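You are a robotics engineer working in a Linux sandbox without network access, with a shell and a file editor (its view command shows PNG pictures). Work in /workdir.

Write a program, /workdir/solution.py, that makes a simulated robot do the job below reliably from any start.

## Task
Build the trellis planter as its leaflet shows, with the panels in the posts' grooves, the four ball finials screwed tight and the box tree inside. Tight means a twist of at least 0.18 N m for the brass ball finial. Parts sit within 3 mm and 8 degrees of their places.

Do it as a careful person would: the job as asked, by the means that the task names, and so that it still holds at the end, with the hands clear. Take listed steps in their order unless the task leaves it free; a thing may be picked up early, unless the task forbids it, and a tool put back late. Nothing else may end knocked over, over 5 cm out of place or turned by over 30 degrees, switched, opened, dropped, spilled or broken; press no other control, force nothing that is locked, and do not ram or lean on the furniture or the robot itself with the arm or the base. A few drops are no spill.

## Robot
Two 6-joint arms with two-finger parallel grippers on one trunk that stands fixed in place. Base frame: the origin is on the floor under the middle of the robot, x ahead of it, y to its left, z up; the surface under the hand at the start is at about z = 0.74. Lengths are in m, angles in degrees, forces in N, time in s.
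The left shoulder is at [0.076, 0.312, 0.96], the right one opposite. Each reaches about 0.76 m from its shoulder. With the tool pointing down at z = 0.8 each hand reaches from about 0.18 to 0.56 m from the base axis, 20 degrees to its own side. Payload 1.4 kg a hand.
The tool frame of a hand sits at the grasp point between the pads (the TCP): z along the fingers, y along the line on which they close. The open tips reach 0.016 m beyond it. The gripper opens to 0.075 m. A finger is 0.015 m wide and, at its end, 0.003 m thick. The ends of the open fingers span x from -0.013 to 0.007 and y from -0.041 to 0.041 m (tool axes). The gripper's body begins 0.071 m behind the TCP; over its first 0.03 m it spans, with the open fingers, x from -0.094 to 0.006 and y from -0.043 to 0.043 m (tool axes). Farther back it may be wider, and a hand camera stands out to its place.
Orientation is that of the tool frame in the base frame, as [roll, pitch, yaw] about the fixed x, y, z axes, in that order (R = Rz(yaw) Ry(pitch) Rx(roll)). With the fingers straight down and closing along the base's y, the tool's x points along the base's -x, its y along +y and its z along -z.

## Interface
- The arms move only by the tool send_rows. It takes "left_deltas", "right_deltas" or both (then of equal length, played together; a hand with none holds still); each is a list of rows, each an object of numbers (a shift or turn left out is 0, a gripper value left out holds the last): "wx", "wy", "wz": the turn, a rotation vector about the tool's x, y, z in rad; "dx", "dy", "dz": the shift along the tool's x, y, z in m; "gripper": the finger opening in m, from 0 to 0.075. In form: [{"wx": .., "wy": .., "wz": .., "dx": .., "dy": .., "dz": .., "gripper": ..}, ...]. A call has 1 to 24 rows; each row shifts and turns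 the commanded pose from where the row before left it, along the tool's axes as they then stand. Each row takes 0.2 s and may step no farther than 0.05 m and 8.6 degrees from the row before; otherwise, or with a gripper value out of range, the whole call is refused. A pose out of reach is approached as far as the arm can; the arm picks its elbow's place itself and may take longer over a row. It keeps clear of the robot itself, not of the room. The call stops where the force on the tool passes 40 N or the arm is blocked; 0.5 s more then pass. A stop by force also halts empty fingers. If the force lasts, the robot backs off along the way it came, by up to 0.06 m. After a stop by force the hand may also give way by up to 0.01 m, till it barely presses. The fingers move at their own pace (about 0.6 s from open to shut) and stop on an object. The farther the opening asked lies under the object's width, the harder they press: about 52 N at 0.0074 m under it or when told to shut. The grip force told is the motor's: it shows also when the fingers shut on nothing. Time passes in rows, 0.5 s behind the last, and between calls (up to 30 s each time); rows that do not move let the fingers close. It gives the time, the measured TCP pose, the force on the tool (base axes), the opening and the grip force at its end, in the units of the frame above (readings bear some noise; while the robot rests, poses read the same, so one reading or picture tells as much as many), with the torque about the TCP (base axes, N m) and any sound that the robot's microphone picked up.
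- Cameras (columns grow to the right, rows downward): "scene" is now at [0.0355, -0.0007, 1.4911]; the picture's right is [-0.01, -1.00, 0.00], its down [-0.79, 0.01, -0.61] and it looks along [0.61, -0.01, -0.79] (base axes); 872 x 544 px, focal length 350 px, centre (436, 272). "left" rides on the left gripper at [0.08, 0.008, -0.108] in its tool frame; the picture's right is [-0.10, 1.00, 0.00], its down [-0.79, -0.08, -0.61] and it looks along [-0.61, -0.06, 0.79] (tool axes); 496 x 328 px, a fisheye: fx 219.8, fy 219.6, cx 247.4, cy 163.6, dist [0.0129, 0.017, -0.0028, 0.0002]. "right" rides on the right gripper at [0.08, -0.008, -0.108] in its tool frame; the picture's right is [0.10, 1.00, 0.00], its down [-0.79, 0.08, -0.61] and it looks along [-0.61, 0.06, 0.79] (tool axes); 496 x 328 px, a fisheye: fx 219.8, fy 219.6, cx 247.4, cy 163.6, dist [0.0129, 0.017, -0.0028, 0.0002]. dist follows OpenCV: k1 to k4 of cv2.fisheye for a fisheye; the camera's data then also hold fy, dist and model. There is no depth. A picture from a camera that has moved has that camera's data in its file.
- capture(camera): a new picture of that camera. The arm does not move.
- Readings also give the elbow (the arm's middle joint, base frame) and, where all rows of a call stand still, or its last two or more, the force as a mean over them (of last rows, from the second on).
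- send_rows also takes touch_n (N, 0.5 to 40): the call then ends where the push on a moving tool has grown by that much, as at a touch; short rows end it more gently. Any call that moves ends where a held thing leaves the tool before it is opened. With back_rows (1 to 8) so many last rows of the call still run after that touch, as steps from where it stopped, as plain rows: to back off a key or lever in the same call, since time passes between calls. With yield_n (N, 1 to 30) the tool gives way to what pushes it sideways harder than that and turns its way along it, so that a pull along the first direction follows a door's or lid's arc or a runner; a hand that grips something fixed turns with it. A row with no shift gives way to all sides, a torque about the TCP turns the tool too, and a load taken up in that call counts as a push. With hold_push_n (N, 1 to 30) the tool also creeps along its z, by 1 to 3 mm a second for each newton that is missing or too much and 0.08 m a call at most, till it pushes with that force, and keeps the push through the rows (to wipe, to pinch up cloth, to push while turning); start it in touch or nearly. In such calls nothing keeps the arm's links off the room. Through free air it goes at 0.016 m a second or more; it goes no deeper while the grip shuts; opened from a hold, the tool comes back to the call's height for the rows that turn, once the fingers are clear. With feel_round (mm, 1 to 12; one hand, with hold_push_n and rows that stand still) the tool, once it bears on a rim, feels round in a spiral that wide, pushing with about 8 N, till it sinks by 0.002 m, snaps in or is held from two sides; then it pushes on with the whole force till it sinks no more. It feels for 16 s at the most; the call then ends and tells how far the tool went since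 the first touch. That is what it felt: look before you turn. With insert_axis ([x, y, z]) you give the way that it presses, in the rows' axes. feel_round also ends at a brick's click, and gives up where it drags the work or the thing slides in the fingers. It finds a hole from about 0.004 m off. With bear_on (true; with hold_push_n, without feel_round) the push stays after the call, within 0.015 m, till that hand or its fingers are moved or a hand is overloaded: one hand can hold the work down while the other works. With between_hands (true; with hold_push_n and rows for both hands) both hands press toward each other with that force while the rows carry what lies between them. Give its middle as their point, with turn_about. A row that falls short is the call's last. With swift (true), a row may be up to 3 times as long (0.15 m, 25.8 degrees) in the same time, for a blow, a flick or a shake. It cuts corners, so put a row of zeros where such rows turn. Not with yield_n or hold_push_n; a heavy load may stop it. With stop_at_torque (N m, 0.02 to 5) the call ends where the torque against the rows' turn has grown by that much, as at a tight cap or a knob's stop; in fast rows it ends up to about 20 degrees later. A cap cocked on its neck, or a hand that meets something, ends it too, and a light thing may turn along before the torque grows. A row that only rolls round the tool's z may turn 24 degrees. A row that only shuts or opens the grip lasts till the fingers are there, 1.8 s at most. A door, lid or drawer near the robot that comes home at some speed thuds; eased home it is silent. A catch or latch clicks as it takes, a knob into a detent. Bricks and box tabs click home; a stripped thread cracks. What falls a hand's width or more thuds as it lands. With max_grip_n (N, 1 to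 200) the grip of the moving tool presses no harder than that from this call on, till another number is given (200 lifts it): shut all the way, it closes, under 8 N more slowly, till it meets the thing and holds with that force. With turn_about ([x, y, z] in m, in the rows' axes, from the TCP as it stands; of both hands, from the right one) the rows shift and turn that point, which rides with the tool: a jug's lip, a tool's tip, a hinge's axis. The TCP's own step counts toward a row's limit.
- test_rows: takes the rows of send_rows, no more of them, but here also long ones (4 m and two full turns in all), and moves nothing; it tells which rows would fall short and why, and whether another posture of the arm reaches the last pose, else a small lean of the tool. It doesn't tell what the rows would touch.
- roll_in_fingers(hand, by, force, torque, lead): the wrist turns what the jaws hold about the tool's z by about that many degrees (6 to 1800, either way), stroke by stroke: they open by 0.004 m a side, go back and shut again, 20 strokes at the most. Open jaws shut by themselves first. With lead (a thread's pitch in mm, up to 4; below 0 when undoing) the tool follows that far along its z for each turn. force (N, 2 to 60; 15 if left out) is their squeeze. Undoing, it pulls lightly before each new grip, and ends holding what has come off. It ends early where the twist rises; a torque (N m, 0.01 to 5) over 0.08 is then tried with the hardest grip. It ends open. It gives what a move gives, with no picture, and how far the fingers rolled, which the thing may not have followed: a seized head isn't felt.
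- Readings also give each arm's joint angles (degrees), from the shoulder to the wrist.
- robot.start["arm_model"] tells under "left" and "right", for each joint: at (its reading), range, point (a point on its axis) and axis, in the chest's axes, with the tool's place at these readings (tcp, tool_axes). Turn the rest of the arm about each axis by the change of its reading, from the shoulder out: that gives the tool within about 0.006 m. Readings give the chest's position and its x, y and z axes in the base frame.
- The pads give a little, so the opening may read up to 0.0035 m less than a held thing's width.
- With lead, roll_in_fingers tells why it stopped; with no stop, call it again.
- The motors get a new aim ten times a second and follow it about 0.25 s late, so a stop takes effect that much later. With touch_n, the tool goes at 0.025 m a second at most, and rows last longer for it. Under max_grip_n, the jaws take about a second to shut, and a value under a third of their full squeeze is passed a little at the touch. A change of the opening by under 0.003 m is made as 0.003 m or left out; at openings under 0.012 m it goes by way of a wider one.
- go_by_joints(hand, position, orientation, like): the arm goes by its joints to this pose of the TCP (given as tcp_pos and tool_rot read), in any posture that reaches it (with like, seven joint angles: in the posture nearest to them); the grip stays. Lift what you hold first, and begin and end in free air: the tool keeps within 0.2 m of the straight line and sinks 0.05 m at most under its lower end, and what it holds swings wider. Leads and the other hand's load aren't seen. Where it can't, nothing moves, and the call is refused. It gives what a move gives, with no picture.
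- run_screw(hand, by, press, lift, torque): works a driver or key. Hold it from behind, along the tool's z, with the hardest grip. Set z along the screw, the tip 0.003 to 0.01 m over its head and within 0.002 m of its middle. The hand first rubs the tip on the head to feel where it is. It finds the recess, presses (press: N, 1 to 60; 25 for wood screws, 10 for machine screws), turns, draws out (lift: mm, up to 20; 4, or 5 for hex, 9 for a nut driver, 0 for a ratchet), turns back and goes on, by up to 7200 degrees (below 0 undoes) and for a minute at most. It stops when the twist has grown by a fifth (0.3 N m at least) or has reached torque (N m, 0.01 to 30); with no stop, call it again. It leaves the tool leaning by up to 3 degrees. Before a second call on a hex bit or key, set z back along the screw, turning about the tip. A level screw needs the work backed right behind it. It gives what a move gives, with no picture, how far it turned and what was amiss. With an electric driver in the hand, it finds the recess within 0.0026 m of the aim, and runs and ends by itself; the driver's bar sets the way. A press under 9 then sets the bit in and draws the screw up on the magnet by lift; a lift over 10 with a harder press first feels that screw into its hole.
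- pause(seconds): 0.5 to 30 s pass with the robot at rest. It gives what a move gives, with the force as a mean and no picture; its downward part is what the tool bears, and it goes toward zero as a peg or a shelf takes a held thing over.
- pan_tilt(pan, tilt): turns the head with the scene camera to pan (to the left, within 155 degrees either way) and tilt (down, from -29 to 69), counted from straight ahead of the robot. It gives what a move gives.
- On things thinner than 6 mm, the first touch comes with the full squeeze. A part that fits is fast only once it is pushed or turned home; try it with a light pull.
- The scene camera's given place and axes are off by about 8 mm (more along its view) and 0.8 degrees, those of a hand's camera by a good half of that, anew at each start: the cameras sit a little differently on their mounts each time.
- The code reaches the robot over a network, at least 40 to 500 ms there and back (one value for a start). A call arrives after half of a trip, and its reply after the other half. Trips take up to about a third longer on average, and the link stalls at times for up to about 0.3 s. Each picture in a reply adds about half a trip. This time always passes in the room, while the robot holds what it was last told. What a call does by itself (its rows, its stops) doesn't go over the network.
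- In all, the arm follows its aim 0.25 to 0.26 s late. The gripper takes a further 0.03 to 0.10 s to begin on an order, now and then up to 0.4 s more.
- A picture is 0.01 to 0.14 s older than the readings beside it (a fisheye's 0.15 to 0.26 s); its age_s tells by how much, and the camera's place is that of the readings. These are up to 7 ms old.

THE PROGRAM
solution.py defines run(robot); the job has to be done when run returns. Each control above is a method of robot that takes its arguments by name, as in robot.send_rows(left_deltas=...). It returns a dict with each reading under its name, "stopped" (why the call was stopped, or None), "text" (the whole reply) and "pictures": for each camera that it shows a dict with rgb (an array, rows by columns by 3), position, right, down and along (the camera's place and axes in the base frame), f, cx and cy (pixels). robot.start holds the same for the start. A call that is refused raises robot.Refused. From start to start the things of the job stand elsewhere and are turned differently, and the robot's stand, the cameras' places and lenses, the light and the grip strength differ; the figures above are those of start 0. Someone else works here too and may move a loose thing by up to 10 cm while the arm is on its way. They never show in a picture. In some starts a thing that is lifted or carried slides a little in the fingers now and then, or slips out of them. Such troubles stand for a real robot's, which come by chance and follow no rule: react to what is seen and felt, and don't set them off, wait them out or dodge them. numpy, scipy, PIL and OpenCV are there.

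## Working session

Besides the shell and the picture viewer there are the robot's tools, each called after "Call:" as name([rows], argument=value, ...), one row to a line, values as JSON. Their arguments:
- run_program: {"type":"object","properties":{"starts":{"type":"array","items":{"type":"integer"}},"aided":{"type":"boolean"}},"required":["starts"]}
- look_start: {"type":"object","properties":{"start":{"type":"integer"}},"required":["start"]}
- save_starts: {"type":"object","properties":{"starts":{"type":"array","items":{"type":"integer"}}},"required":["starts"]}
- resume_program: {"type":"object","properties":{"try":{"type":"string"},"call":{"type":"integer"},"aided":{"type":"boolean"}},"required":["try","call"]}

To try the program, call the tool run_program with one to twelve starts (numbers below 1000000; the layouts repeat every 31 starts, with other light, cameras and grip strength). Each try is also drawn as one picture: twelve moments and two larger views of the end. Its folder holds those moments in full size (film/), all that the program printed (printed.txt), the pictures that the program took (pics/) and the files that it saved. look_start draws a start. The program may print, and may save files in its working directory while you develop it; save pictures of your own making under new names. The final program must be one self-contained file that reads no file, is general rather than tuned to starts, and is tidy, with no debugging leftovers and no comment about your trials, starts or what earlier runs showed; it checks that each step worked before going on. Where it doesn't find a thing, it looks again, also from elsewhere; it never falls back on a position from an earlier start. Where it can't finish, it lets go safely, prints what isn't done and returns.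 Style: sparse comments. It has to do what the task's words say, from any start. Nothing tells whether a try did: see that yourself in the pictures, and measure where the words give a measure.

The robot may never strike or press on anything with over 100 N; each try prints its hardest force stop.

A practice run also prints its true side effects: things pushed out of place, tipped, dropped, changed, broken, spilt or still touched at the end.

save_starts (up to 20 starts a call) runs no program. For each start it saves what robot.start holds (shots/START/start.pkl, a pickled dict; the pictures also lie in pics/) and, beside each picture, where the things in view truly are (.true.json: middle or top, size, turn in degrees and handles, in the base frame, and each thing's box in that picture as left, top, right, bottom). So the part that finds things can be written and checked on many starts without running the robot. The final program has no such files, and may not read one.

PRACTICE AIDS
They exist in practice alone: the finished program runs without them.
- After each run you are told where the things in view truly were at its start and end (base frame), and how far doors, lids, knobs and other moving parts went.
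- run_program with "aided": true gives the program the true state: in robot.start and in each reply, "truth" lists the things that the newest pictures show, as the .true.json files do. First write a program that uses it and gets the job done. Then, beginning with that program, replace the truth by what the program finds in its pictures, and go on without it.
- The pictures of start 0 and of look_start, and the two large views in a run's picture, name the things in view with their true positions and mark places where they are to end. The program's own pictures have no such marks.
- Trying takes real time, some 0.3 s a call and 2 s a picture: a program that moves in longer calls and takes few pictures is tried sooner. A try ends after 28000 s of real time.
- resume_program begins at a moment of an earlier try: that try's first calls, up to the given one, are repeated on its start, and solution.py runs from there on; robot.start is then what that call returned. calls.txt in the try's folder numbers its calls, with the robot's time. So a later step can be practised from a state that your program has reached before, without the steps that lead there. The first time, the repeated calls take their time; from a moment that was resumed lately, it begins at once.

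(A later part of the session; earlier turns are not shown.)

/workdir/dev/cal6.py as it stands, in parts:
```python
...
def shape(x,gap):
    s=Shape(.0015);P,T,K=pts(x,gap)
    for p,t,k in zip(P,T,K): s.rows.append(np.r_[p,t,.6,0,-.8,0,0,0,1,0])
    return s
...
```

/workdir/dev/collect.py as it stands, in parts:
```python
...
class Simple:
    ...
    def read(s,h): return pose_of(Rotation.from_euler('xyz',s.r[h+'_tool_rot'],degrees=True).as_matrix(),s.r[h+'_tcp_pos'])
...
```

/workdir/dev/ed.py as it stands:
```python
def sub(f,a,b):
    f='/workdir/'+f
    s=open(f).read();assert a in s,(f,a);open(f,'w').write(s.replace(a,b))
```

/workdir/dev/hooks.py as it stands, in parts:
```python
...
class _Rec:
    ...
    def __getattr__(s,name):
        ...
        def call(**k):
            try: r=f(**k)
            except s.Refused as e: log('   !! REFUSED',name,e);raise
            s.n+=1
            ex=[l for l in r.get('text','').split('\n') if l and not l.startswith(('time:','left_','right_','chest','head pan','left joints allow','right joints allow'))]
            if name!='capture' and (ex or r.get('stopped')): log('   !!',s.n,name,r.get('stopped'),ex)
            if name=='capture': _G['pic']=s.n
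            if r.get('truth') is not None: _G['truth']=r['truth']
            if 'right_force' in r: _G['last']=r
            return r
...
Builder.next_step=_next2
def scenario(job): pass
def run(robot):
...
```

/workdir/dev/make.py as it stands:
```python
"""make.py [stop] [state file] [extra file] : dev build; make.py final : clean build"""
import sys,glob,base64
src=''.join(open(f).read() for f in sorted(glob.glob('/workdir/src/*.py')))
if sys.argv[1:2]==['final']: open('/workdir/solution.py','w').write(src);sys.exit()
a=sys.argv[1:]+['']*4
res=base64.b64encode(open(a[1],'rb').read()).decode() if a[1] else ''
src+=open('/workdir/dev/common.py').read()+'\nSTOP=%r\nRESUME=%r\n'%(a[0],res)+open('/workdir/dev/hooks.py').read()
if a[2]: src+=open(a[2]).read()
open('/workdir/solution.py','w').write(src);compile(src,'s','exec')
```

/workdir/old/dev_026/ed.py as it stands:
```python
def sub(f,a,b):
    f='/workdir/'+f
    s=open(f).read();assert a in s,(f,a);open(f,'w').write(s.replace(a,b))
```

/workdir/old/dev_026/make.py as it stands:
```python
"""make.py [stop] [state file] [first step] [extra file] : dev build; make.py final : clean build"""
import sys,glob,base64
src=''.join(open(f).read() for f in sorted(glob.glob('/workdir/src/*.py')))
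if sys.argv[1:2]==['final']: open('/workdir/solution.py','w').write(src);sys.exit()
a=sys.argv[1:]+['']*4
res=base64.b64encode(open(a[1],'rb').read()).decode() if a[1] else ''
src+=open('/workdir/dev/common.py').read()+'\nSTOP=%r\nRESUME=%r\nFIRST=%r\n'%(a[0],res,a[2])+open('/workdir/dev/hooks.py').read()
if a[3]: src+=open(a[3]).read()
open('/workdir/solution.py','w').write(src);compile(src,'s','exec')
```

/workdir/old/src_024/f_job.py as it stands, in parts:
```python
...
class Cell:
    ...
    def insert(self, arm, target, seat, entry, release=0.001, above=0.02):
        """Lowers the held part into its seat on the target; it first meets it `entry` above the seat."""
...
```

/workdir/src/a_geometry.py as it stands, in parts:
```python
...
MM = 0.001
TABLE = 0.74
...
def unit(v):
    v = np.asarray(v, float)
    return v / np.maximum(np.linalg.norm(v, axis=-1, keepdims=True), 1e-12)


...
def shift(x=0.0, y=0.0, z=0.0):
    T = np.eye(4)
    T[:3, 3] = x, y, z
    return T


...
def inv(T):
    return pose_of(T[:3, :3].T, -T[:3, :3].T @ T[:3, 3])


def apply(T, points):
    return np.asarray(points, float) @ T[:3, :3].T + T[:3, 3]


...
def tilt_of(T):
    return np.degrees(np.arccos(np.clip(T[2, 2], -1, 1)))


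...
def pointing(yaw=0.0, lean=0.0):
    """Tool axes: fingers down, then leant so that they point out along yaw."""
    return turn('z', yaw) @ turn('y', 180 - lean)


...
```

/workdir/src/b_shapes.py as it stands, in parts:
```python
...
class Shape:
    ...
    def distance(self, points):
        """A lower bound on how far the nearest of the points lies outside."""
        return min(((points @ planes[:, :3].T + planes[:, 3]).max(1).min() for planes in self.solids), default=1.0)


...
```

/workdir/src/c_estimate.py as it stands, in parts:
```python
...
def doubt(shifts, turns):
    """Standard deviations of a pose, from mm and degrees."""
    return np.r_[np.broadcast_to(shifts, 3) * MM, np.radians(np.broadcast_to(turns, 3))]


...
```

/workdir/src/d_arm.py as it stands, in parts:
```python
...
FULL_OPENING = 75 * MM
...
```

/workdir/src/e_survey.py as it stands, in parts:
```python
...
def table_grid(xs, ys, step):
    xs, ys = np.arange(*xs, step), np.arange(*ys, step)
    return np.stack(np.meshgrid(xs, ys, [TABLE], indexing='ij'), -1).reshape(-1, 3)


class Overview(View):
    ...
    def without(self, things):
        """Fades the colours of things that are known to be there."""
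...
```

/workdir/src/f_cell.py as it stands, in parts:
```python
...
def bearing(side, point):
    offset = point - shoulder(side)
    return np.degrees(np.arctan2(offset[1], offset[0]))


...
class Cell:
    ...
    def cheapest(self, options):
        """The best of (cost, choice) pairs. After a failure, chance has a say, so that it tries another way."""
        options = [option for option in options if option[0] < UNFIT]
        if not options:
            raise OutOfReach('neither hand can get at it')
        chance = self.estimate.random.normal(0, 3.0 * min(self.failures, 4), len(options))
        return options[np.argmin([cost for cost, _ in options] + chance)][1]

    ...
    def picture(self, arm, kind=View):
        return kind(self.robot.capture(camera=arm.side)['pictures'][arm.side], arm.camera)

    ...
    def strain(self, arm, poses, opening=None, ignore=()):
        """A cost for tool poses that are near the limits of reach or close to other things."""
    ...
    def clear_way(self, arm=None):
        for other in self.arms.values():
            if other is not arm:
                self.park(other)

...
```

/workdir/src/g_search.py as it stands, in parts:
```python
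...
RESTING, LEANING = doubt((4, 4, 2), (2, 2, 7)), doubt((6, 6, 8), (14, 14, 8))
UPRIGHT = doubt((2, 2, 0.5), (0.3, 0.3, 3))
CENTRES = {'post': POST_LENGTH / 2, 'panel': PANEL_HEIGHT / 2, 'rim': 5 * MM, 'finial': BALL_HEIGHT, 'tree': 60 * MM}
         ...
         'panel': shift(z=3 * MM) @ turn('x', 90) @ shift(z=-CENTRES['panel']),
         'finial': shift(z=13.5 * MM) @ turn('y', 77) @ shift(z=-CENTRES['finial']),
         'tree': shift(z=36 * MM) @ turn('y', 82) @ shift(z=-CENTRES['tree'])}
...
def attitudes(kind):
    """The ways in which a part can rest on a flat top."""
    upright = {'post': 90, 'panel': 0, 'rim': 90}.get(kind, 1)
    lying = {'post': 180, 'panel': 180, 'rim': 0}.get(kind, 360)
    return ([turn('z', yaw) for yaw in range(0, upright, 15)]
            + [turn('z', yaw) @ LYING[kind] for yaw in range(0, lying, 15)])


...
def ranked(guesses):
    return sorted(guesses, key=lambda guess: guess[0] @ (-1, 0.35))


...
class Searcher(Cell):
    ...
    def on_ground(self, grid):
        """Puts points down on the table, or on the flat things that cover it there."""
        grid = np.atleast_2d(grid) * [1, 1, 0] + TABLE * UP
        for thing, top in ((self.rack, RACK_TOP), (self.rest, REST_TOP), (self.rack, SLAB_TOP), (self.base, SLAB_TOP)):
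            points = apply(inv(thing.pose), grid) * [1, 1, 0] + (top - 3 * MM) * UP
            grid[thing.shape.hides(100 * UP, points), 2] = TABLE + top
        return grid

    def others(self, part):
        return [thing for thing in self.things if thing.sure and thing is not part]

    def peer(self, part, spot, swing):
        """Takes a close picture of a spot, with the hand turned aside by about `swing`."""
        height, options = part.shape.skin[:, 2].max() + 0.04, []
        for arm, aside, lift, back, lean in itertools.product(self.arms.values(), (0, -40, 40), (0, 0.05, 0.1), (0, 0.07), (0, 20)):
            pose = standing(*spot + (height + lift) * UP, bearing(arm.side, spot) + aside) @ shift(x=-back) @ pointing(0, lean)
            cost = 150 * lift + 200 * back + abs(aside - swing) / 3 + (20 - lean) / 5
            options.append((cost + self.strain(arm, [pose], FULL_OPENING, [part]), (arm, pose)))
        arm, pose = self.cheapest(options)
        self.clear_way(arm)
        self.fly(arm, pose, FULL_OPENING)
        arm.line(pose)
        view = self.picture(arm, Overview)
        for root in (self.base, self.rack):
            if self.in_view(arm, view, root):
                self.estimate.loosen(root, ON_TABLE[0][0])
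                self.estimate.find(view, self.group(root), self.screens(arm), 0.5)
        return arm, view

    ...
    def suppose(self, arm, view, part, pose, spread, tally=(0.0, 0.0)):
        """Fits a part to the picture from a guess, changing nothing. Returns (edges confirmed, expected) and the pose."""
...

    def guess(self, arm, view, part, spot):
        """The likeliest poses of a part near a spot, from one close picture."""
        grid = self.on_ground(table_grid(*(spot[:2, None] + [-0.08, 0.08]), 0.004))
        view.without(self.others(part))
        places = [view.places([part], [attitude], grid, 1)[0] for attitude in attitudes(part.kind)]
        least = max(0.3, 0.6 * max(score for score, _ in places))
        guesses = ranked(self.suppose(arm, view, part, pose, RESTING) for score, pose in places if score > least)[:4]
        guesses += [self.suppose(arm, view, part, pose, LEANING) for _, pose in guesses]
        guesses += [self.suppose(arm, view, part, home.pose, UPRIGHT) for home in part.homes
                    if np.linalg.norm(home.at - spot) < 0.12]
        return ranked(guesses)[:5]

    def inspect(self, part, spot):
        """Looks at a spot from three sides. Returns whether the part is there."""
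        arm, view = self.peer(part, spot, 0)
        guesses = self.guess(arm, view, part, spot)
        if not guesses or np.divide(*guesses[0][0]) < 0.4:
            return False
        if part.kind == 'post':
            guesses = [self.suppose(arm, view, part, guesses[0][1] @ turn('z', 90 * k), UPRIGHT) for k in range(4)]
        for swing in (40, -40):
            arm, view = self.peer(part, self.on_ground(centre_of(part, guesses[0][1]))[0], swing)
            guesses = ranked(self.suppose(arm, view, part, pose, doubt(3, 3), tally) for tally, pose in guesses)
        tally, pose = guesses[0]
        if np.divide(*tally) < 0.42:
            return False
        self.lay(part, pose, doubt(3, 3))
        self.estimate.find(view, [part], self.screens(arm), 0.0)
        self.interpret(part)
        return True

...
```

View /workdir/v/a.png

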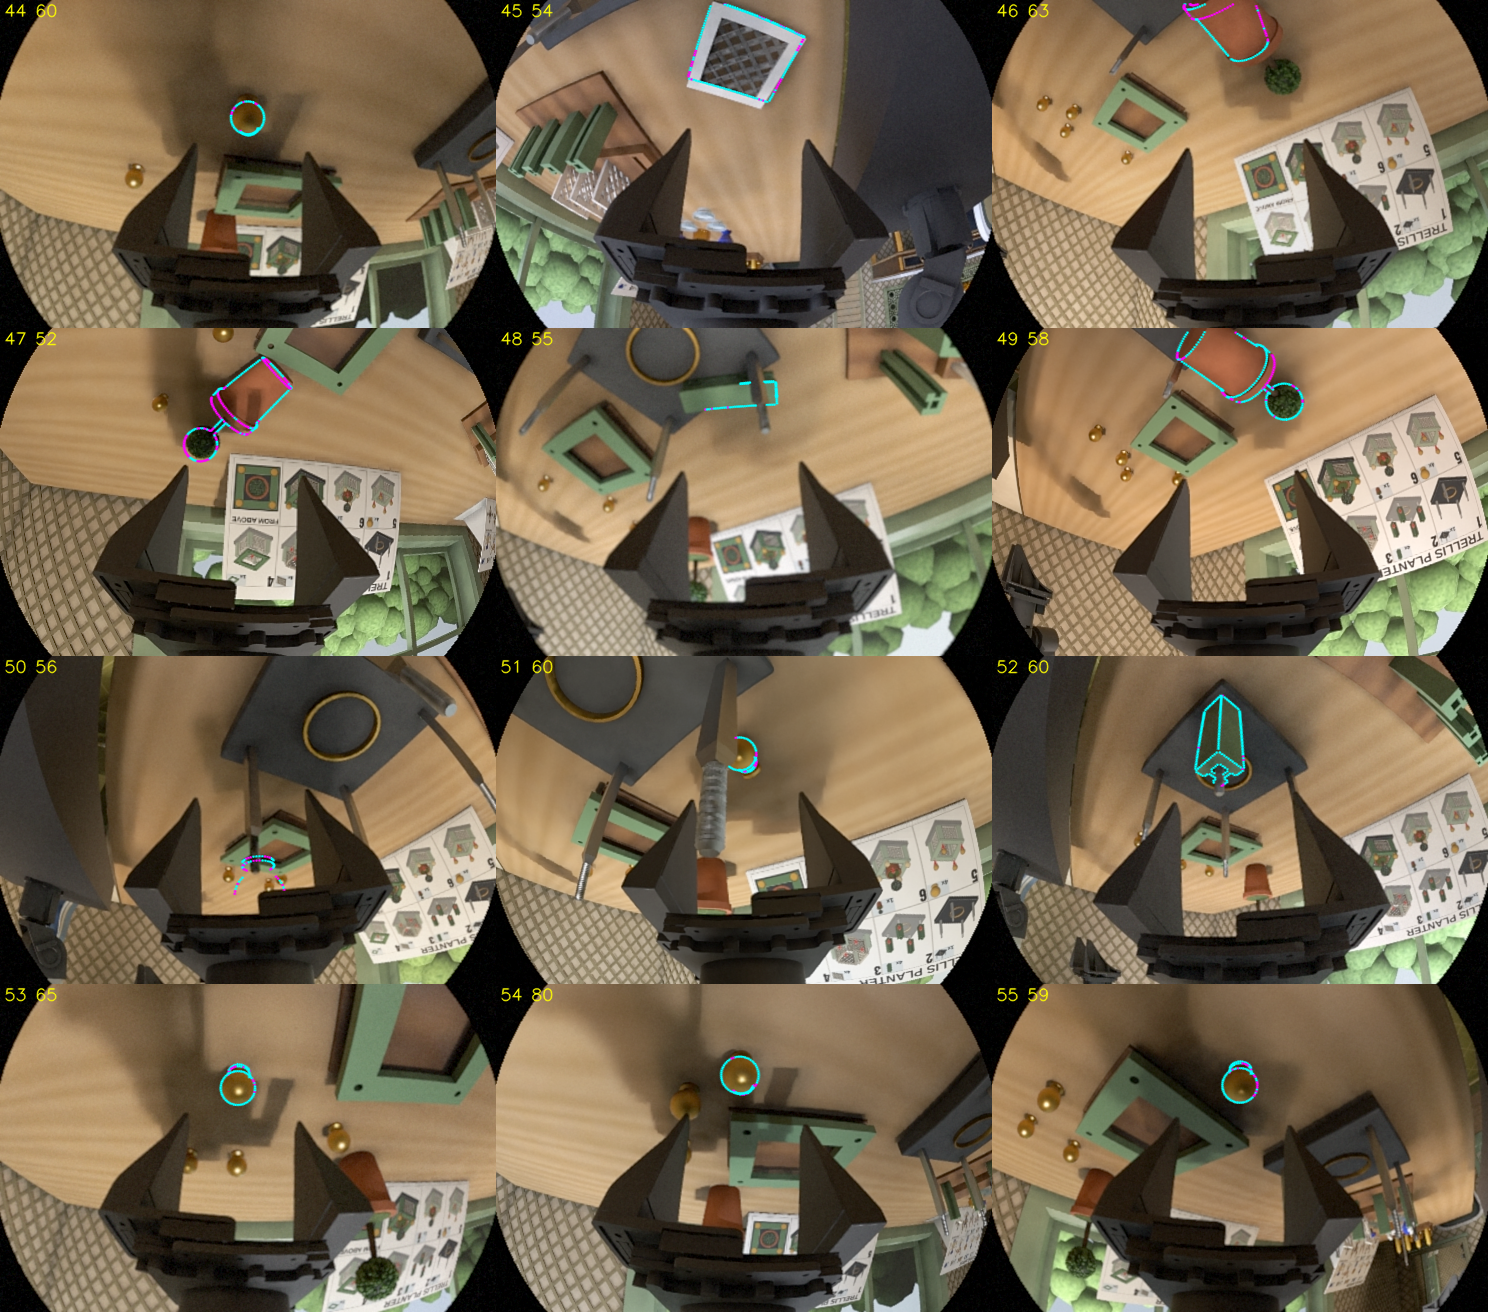

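```bash
cd /workdir && python - <<'EOF'
import sys;sys.path.insert(0,'dev')
from ed import sub
s=open('src/g_search.py').read()
a=s.index("        height, options = part.shape.skin");b=s.index("        arm, pose = self.cheapest(options)\n        self.clear_way(arm)")
s=s[:a]+"""        height, options = part.shape.skin[:, 2].max() + 0.035, []
        for arm, aside, lift, lean in itertools.product(self.arms.values(), (0, -45, 45), (0, 0.05, 0.1, 0.15), (0, 20, 35)):
            tool = pointing(bearing(arm.side, spot) + aside, lean)
            eye, sight = apply(tool, arm.camera.local[:3, 3]), apply(tool, CLEAR_SIGHT)
            pose = shift(*spot - eye + sight * (height + lift + eye[2]) / sight[2]) @ tool
            cost = 150 * lift + abs(aside - swing) / 3 + abs(lean - (35 if part.kind == 'finial' else 15)) / 4
            options.append((cost + self.strain(arm, [pose], FULL_OPENING, [part]), (arm, pose)))
"""+s[b:]
a=s.index("    def guess(");b=s.index("    def inspect(")
s=s[:a]+'''    def possible(self, part, pose):
        """Whether a part could be there without being inside something else."""
        skin = apply(pose, part.shape.skin)
        depths = [thing.shape.distance(apply(inv(thing.pose), skin)) for thing in self.others(part)]
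        return min(skin[:, 2].min() - TABLE, *depths) > -6 * MM

    def guess(self, arm, view, part, spot):
        """The likeliest poses of a part near a spot, from one close picture."""
        def fitted(poses, spread):
            guesses = (self.suppose(arm, view, part, pose, spread) for pose in poses)
            return ranked(guess for guess in guesses if self.possible(part, guess[1]))

        grid = self.on_ground(table_grid(*(spot[:2, None] + [-0.08, 0.08]), 0.004))
        view.without(self.others(part))
        places = [view.places([part], [attitude], grid[grid[:, 2] == z], 1)[0]
                  for attitude in attitudes(part.kind) for z in np.unique(grid[:, 2])]
        places = sorted(places, key=lambda place: -place[0])[:26]
        poses = [pose for score, pose in places if score > max(0.3, 0.6 * places[0][0])]
        guesses = fitted(poses, RESTING)
        guesses += fitted([pose for _, pose in guesses[:3]] + poses[:3], LEANING)
        guesses += [self.suppose(arm, view, part, home.pose, UPRIGHT) for home in part.homes
                    if np.linalg.norm((home.at - spot)[:2]) < 0.1]
        guesses = ranked(guesses)
        return guesses[:4] + [guess for guess in guesses[4:] if tilt_of(guess[1]) < 7][:1]

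'''+s[b:]
s=s.replace("UPRIGHT = doubt(","CLEAR_SIGHT = unit([-0.27, 0, 1])\nUPRIGHT = doubt(")
s=s.replace("for swing in (40, -40):","for swing in (45, -45):")
open('src/g_search.py','w').write(s)
EOF
cd dev && python t16.py 1 028_start{44,45,46,47,48,49,50,51,52,53,54,55}
```

```text
028_start44 60 finial [ 0.37 -0.27  0.74] 8.0s ([0.374, -0.283, 0.756], -87.0, 0)
    0.74  23.9 [ 386. -275.  758.] tilt 68 [403.4 -271.1 750.4 | 1.6 68.1 -167.1]
    0.68  22.1 [ 383. -275.  760.] tilt 0 [383.0 -275.0 740.0 | -0.3 0.1 -0.0]
    0.68  21.7 [ 384. -275.  759.] tilt 2 [383.1 -275.3 739.8 | -1.1 1.3 -0.3]
028_start45 54 panel [0.24 0.19 0.74] 7.0s ([0.247, 0.19, 0.743], -126.0, 90)
    0.93  62.1 [239. 186. 745.] tilt 90 [204.7 210.7 745.3 | 89.9 -0.2 54.2]
    0.92  62.1 [239. 185. 746.] tilt 90 [204.6 210.3 745.4 | 89.7 -0.1 54.2]
    0.92  62.1 [239. 186. 746.] tilt 90 [204.6 210.5 745.3 | 89.7 -0.1 54.2]
028_start46 63 tree [0.46 0.07 0.74] 17.2s ([0.494, 0.069, 0.779], -62.0, 100)
    0.65  16.5 [417.  82. 801.] tilt 87 [475.8 72.8 798.2 | 40.8 86.4 -148.2]
    0.50  10.7 [435.  73. 776.] tilt 85 [493.7 63.5 770.1 | -10.6 84.7 160.1]
    0.49  10.4 [436.  76. 776.] tilt 84 [494.5 64.1 769.2 | 0.1 83.7 168.5]
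028_start47 52 tree [ 0.58 -0.27  0.74] 16.0s ([0.593, -0.29, 0.78], 53.0, 82)
    0.84  66.9 [ 576. -268.  775.] tilt 81 [528.4 -233.8 765.8 | 0.4 80.8 -35.4]
    0.81  63.5 [ 572. -266.  775.] tilt 81 [523.8 -231.5 765.7 | 33.6 79.6 -1.4]
    0.81  62.7 [ 571. -266.  775.] tilt 82 [522.4 -232.0 765.9 | -37.7 79.3 -73.6]
028_start48 55 post [0.4  0.09 0.77] 6.6s ([0.389, 0.089, 0.778], 149.0, 90)
    0.64  31.8 [394.  88. 779.] tilt 90 [372.1 51.2 778.4 | -45.6 89.4 13.0]
    0.64  31.6 [395.  88. 778.] tilt 90 [371.9 51.4 778.8 | -121.2 89.1 -63.5]
    0.64  31.5 [395.  87. 778.] tilt 90 [372.1 50.5 778.5 | -93.8 89.2 -35.8]
028_start49 58 tree [ 0.43 -0.    0.74] 15.9s ([0.468, 0.003, 0.783], 129.0, 103)
    0.81  61.8 [429.  -3. 789.] tilt 102 [370.6 -5.6 800.9 | 152.1 76.5 153.8]
    0.81  61.7 [427.  -3. 791.] tilt 102 [368.7 -5.4 803.5 | -173.0 77.6 -170.5]
    0.58  16.6 [382.   5. 813.] tilt 95 [441.8 3.7 817.7 | -158.1 84.7 20.7]
028_start50 56 finial [ 0.28 -0.03  0.77] 0.5s ([0.399, -0.337, 0.756], -57.0, 0)
    0.44   3.9 [283. -24. 887.] tilt 0 [282.6 -23.5 867.8 | -0.0 0.0 45.0]
028_start51 60 finial [0.46 0.03 0.74] 5.1s ([0.466, 0.02, 0.753], -101.0, 100)
    0.70  16.1 [453.  28. 752.] tilt 67 [470.1 20.9 744.6 | 9.6 66.9 168.8]
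    0.66  14.4 [454.  28. 752.] tilt 68 [470.9 21.7 744.4 | 19.4 66.2 -178.5]
    0.65  14.3 [454.  28. 752.] tilt 67 [470.3 19.7 744.1 | -8.6 66.8 144.7]
028_start52 60 post [0.29 0.08 0.77] 10.9s ([0.281, 0.074, 0.809], -97.0, 0)
    0.84  73.9 [280.  77. 809.] tilt 0 [280.0 77.2 766.1 | -0.0 -0.1 -95.2]
    0.68  56.2 [280.  78. 810.] tilt 0 [280.2 77.6 766.9 | -0.3 -0.2 -4.7]
    0.67  54.9 [281.  77. 810.] tilt 0 [280.8 77.0 766.7 | -0.3 -0.2 -4.9]
028_start53 65 finial [ 0.46 -0.35  0.74] 6.7s ([0.46, -0.347, 0.756], -105.0, 0)
    0.79  27.0 [ 459. -358.  757.] tilt 61 [475.3 -364.3 747.9 | -14.5 60.4 140.9]
    0.75  26.5 [ 458. -357.  759.] tilt 0 [457.9 -357.3 739.8 | -0.1 -0.1 0.0]
    0.73  25.5 [ 458. -357.  759.] tilt 1 [458.0 -357.7 739.6 | -0.8 -0.6 0.0]
028_start54 80 finial [ 0.36 -0.26  0.74] 6.4s ([0.359, -0.263, 0.756], -120.0, 0)
    0.79  31.7 [ 360. -267.  760.] tilt 0 [359.6 -267.2 740.8 | 0.1 0.2 -0.1]
    0.78  31.5 [ 359. -267.  761.] tilt 2 [357.8 -267.7 741.8 | -0.8 2.2 -0.1]
    0.78  31.4 [ 359. -267.  761.] tilt 0 [359.0 -267.3 741.6 | 0.1 -0.2 -0.0]
028_start55 59 finial [ 0.31 -0.15  0.74] 5.4s ([0.312, -0.15, 0.756], -73.0, 0)
    0.75  27.2 [ 311. -151.  760.] tilt 1 [310.8 -151.0 740.4 | 0.5 0.8 -0.2]
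    0.74  26.8 [ 310. -151.  760.] tilt 0 [310.1 -151.2 740.5 | 0.2 0.1 -0.0]
    0.74  24.8 [ 312. -151.  759.] tilt 63 [327.3 -143.2 750.2 | 1.5 62.9 -151.8]
```

View /workdir/v/a.png

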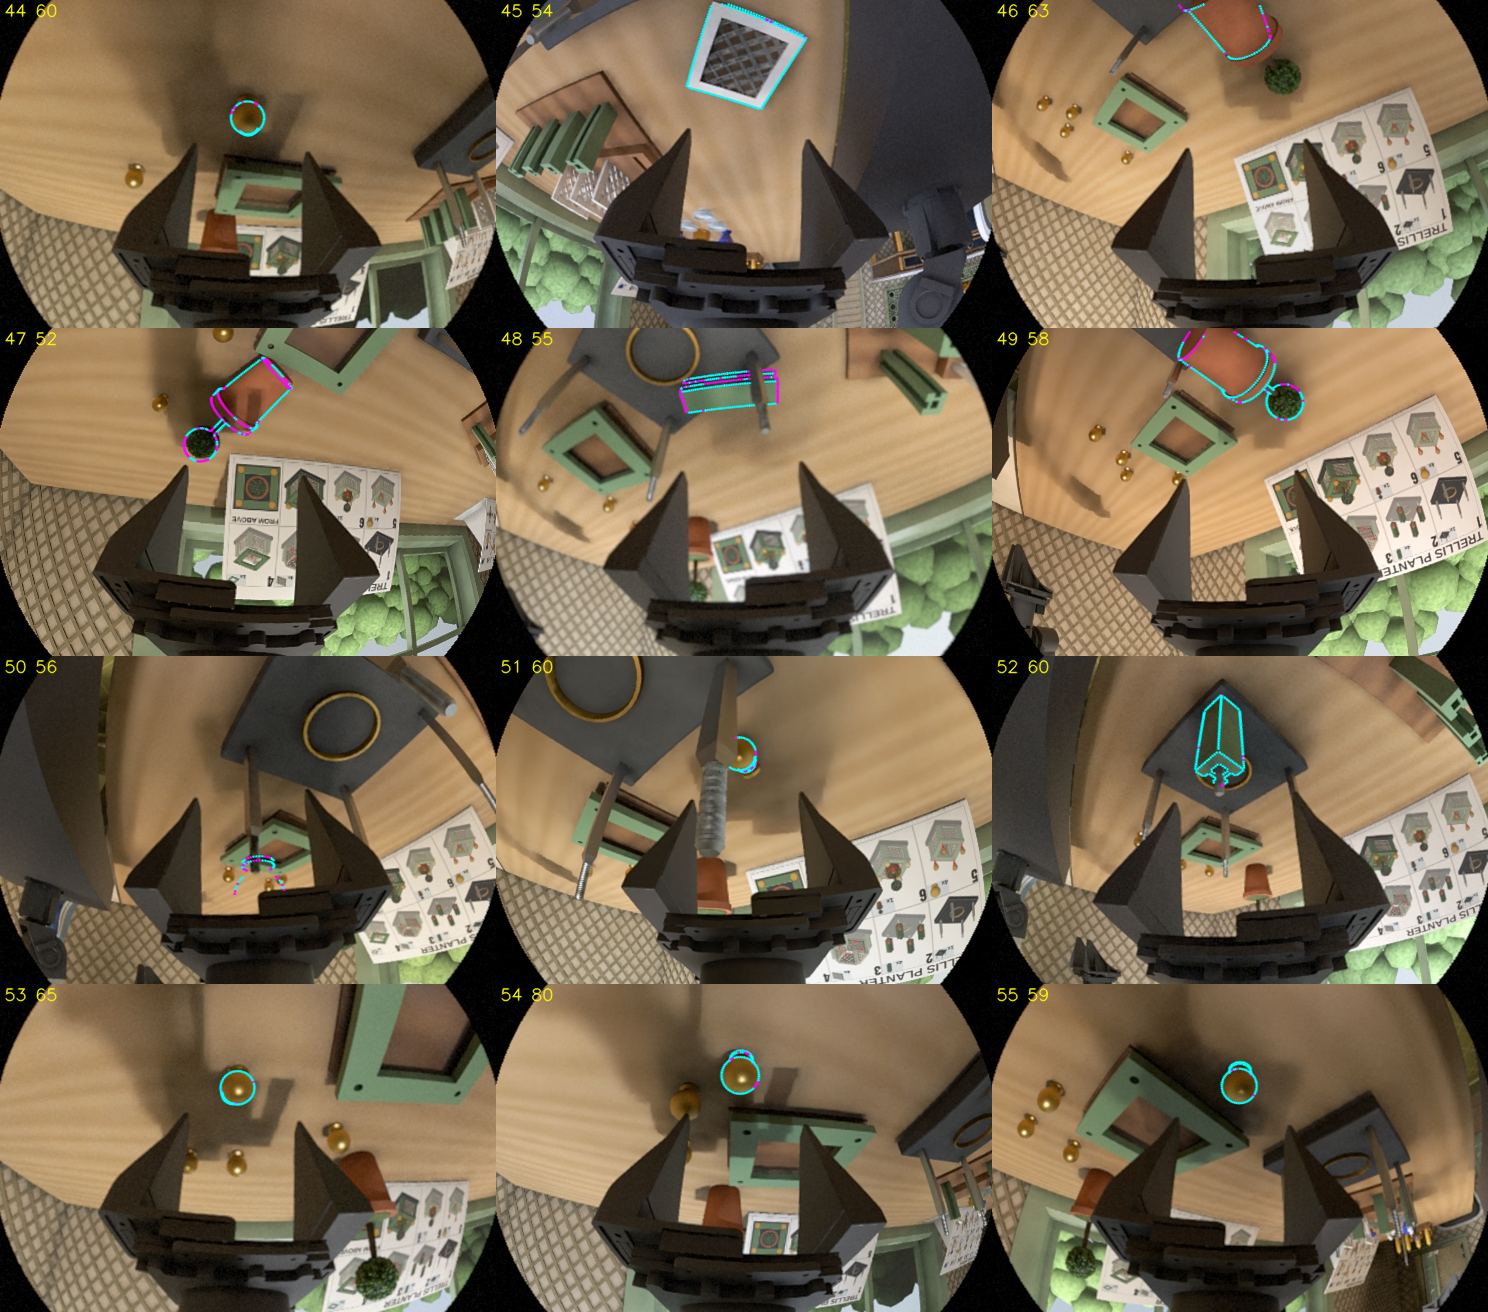

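```bash
cd /workdir && sed -i "s/shift(z=13.5 \* MM) @ turn('y', 77)/shift(z=13.5 * MM) @ turn('y', 86)/" src/g_search.py && sed -i "s/^def scenario(job): pass/import warnings;warnings.simplefilter('ignore')\ndef scenario(job): pass/; s/if l and not l.startswith(('time:',/if l and not l.startswith(('time:','stops so far',/" dev/hooks.py && cd dev && timeout 500 python dry.py 0 5 11 2>&1 | tail -5; cd .. && python dev/make.py
```

```text
0 calls 361 base [0.32 0.04] pulls 1 | 3 3 4 7 2 2 20 44 0 0 5 5 11 45 36 39 30 0 |  
5 calls 361 base [0.32 0.03] pulls 1 | 3 3 5 7 2 2 2 17 0 0 5 5 5 43 35 39 31 2 |  
11 calls 361 base [0.32 0.02] pulls 1 | 3 3 3 5 2 2 2 3 0 5 0 5 5 35 42 32 40 0 |  
```

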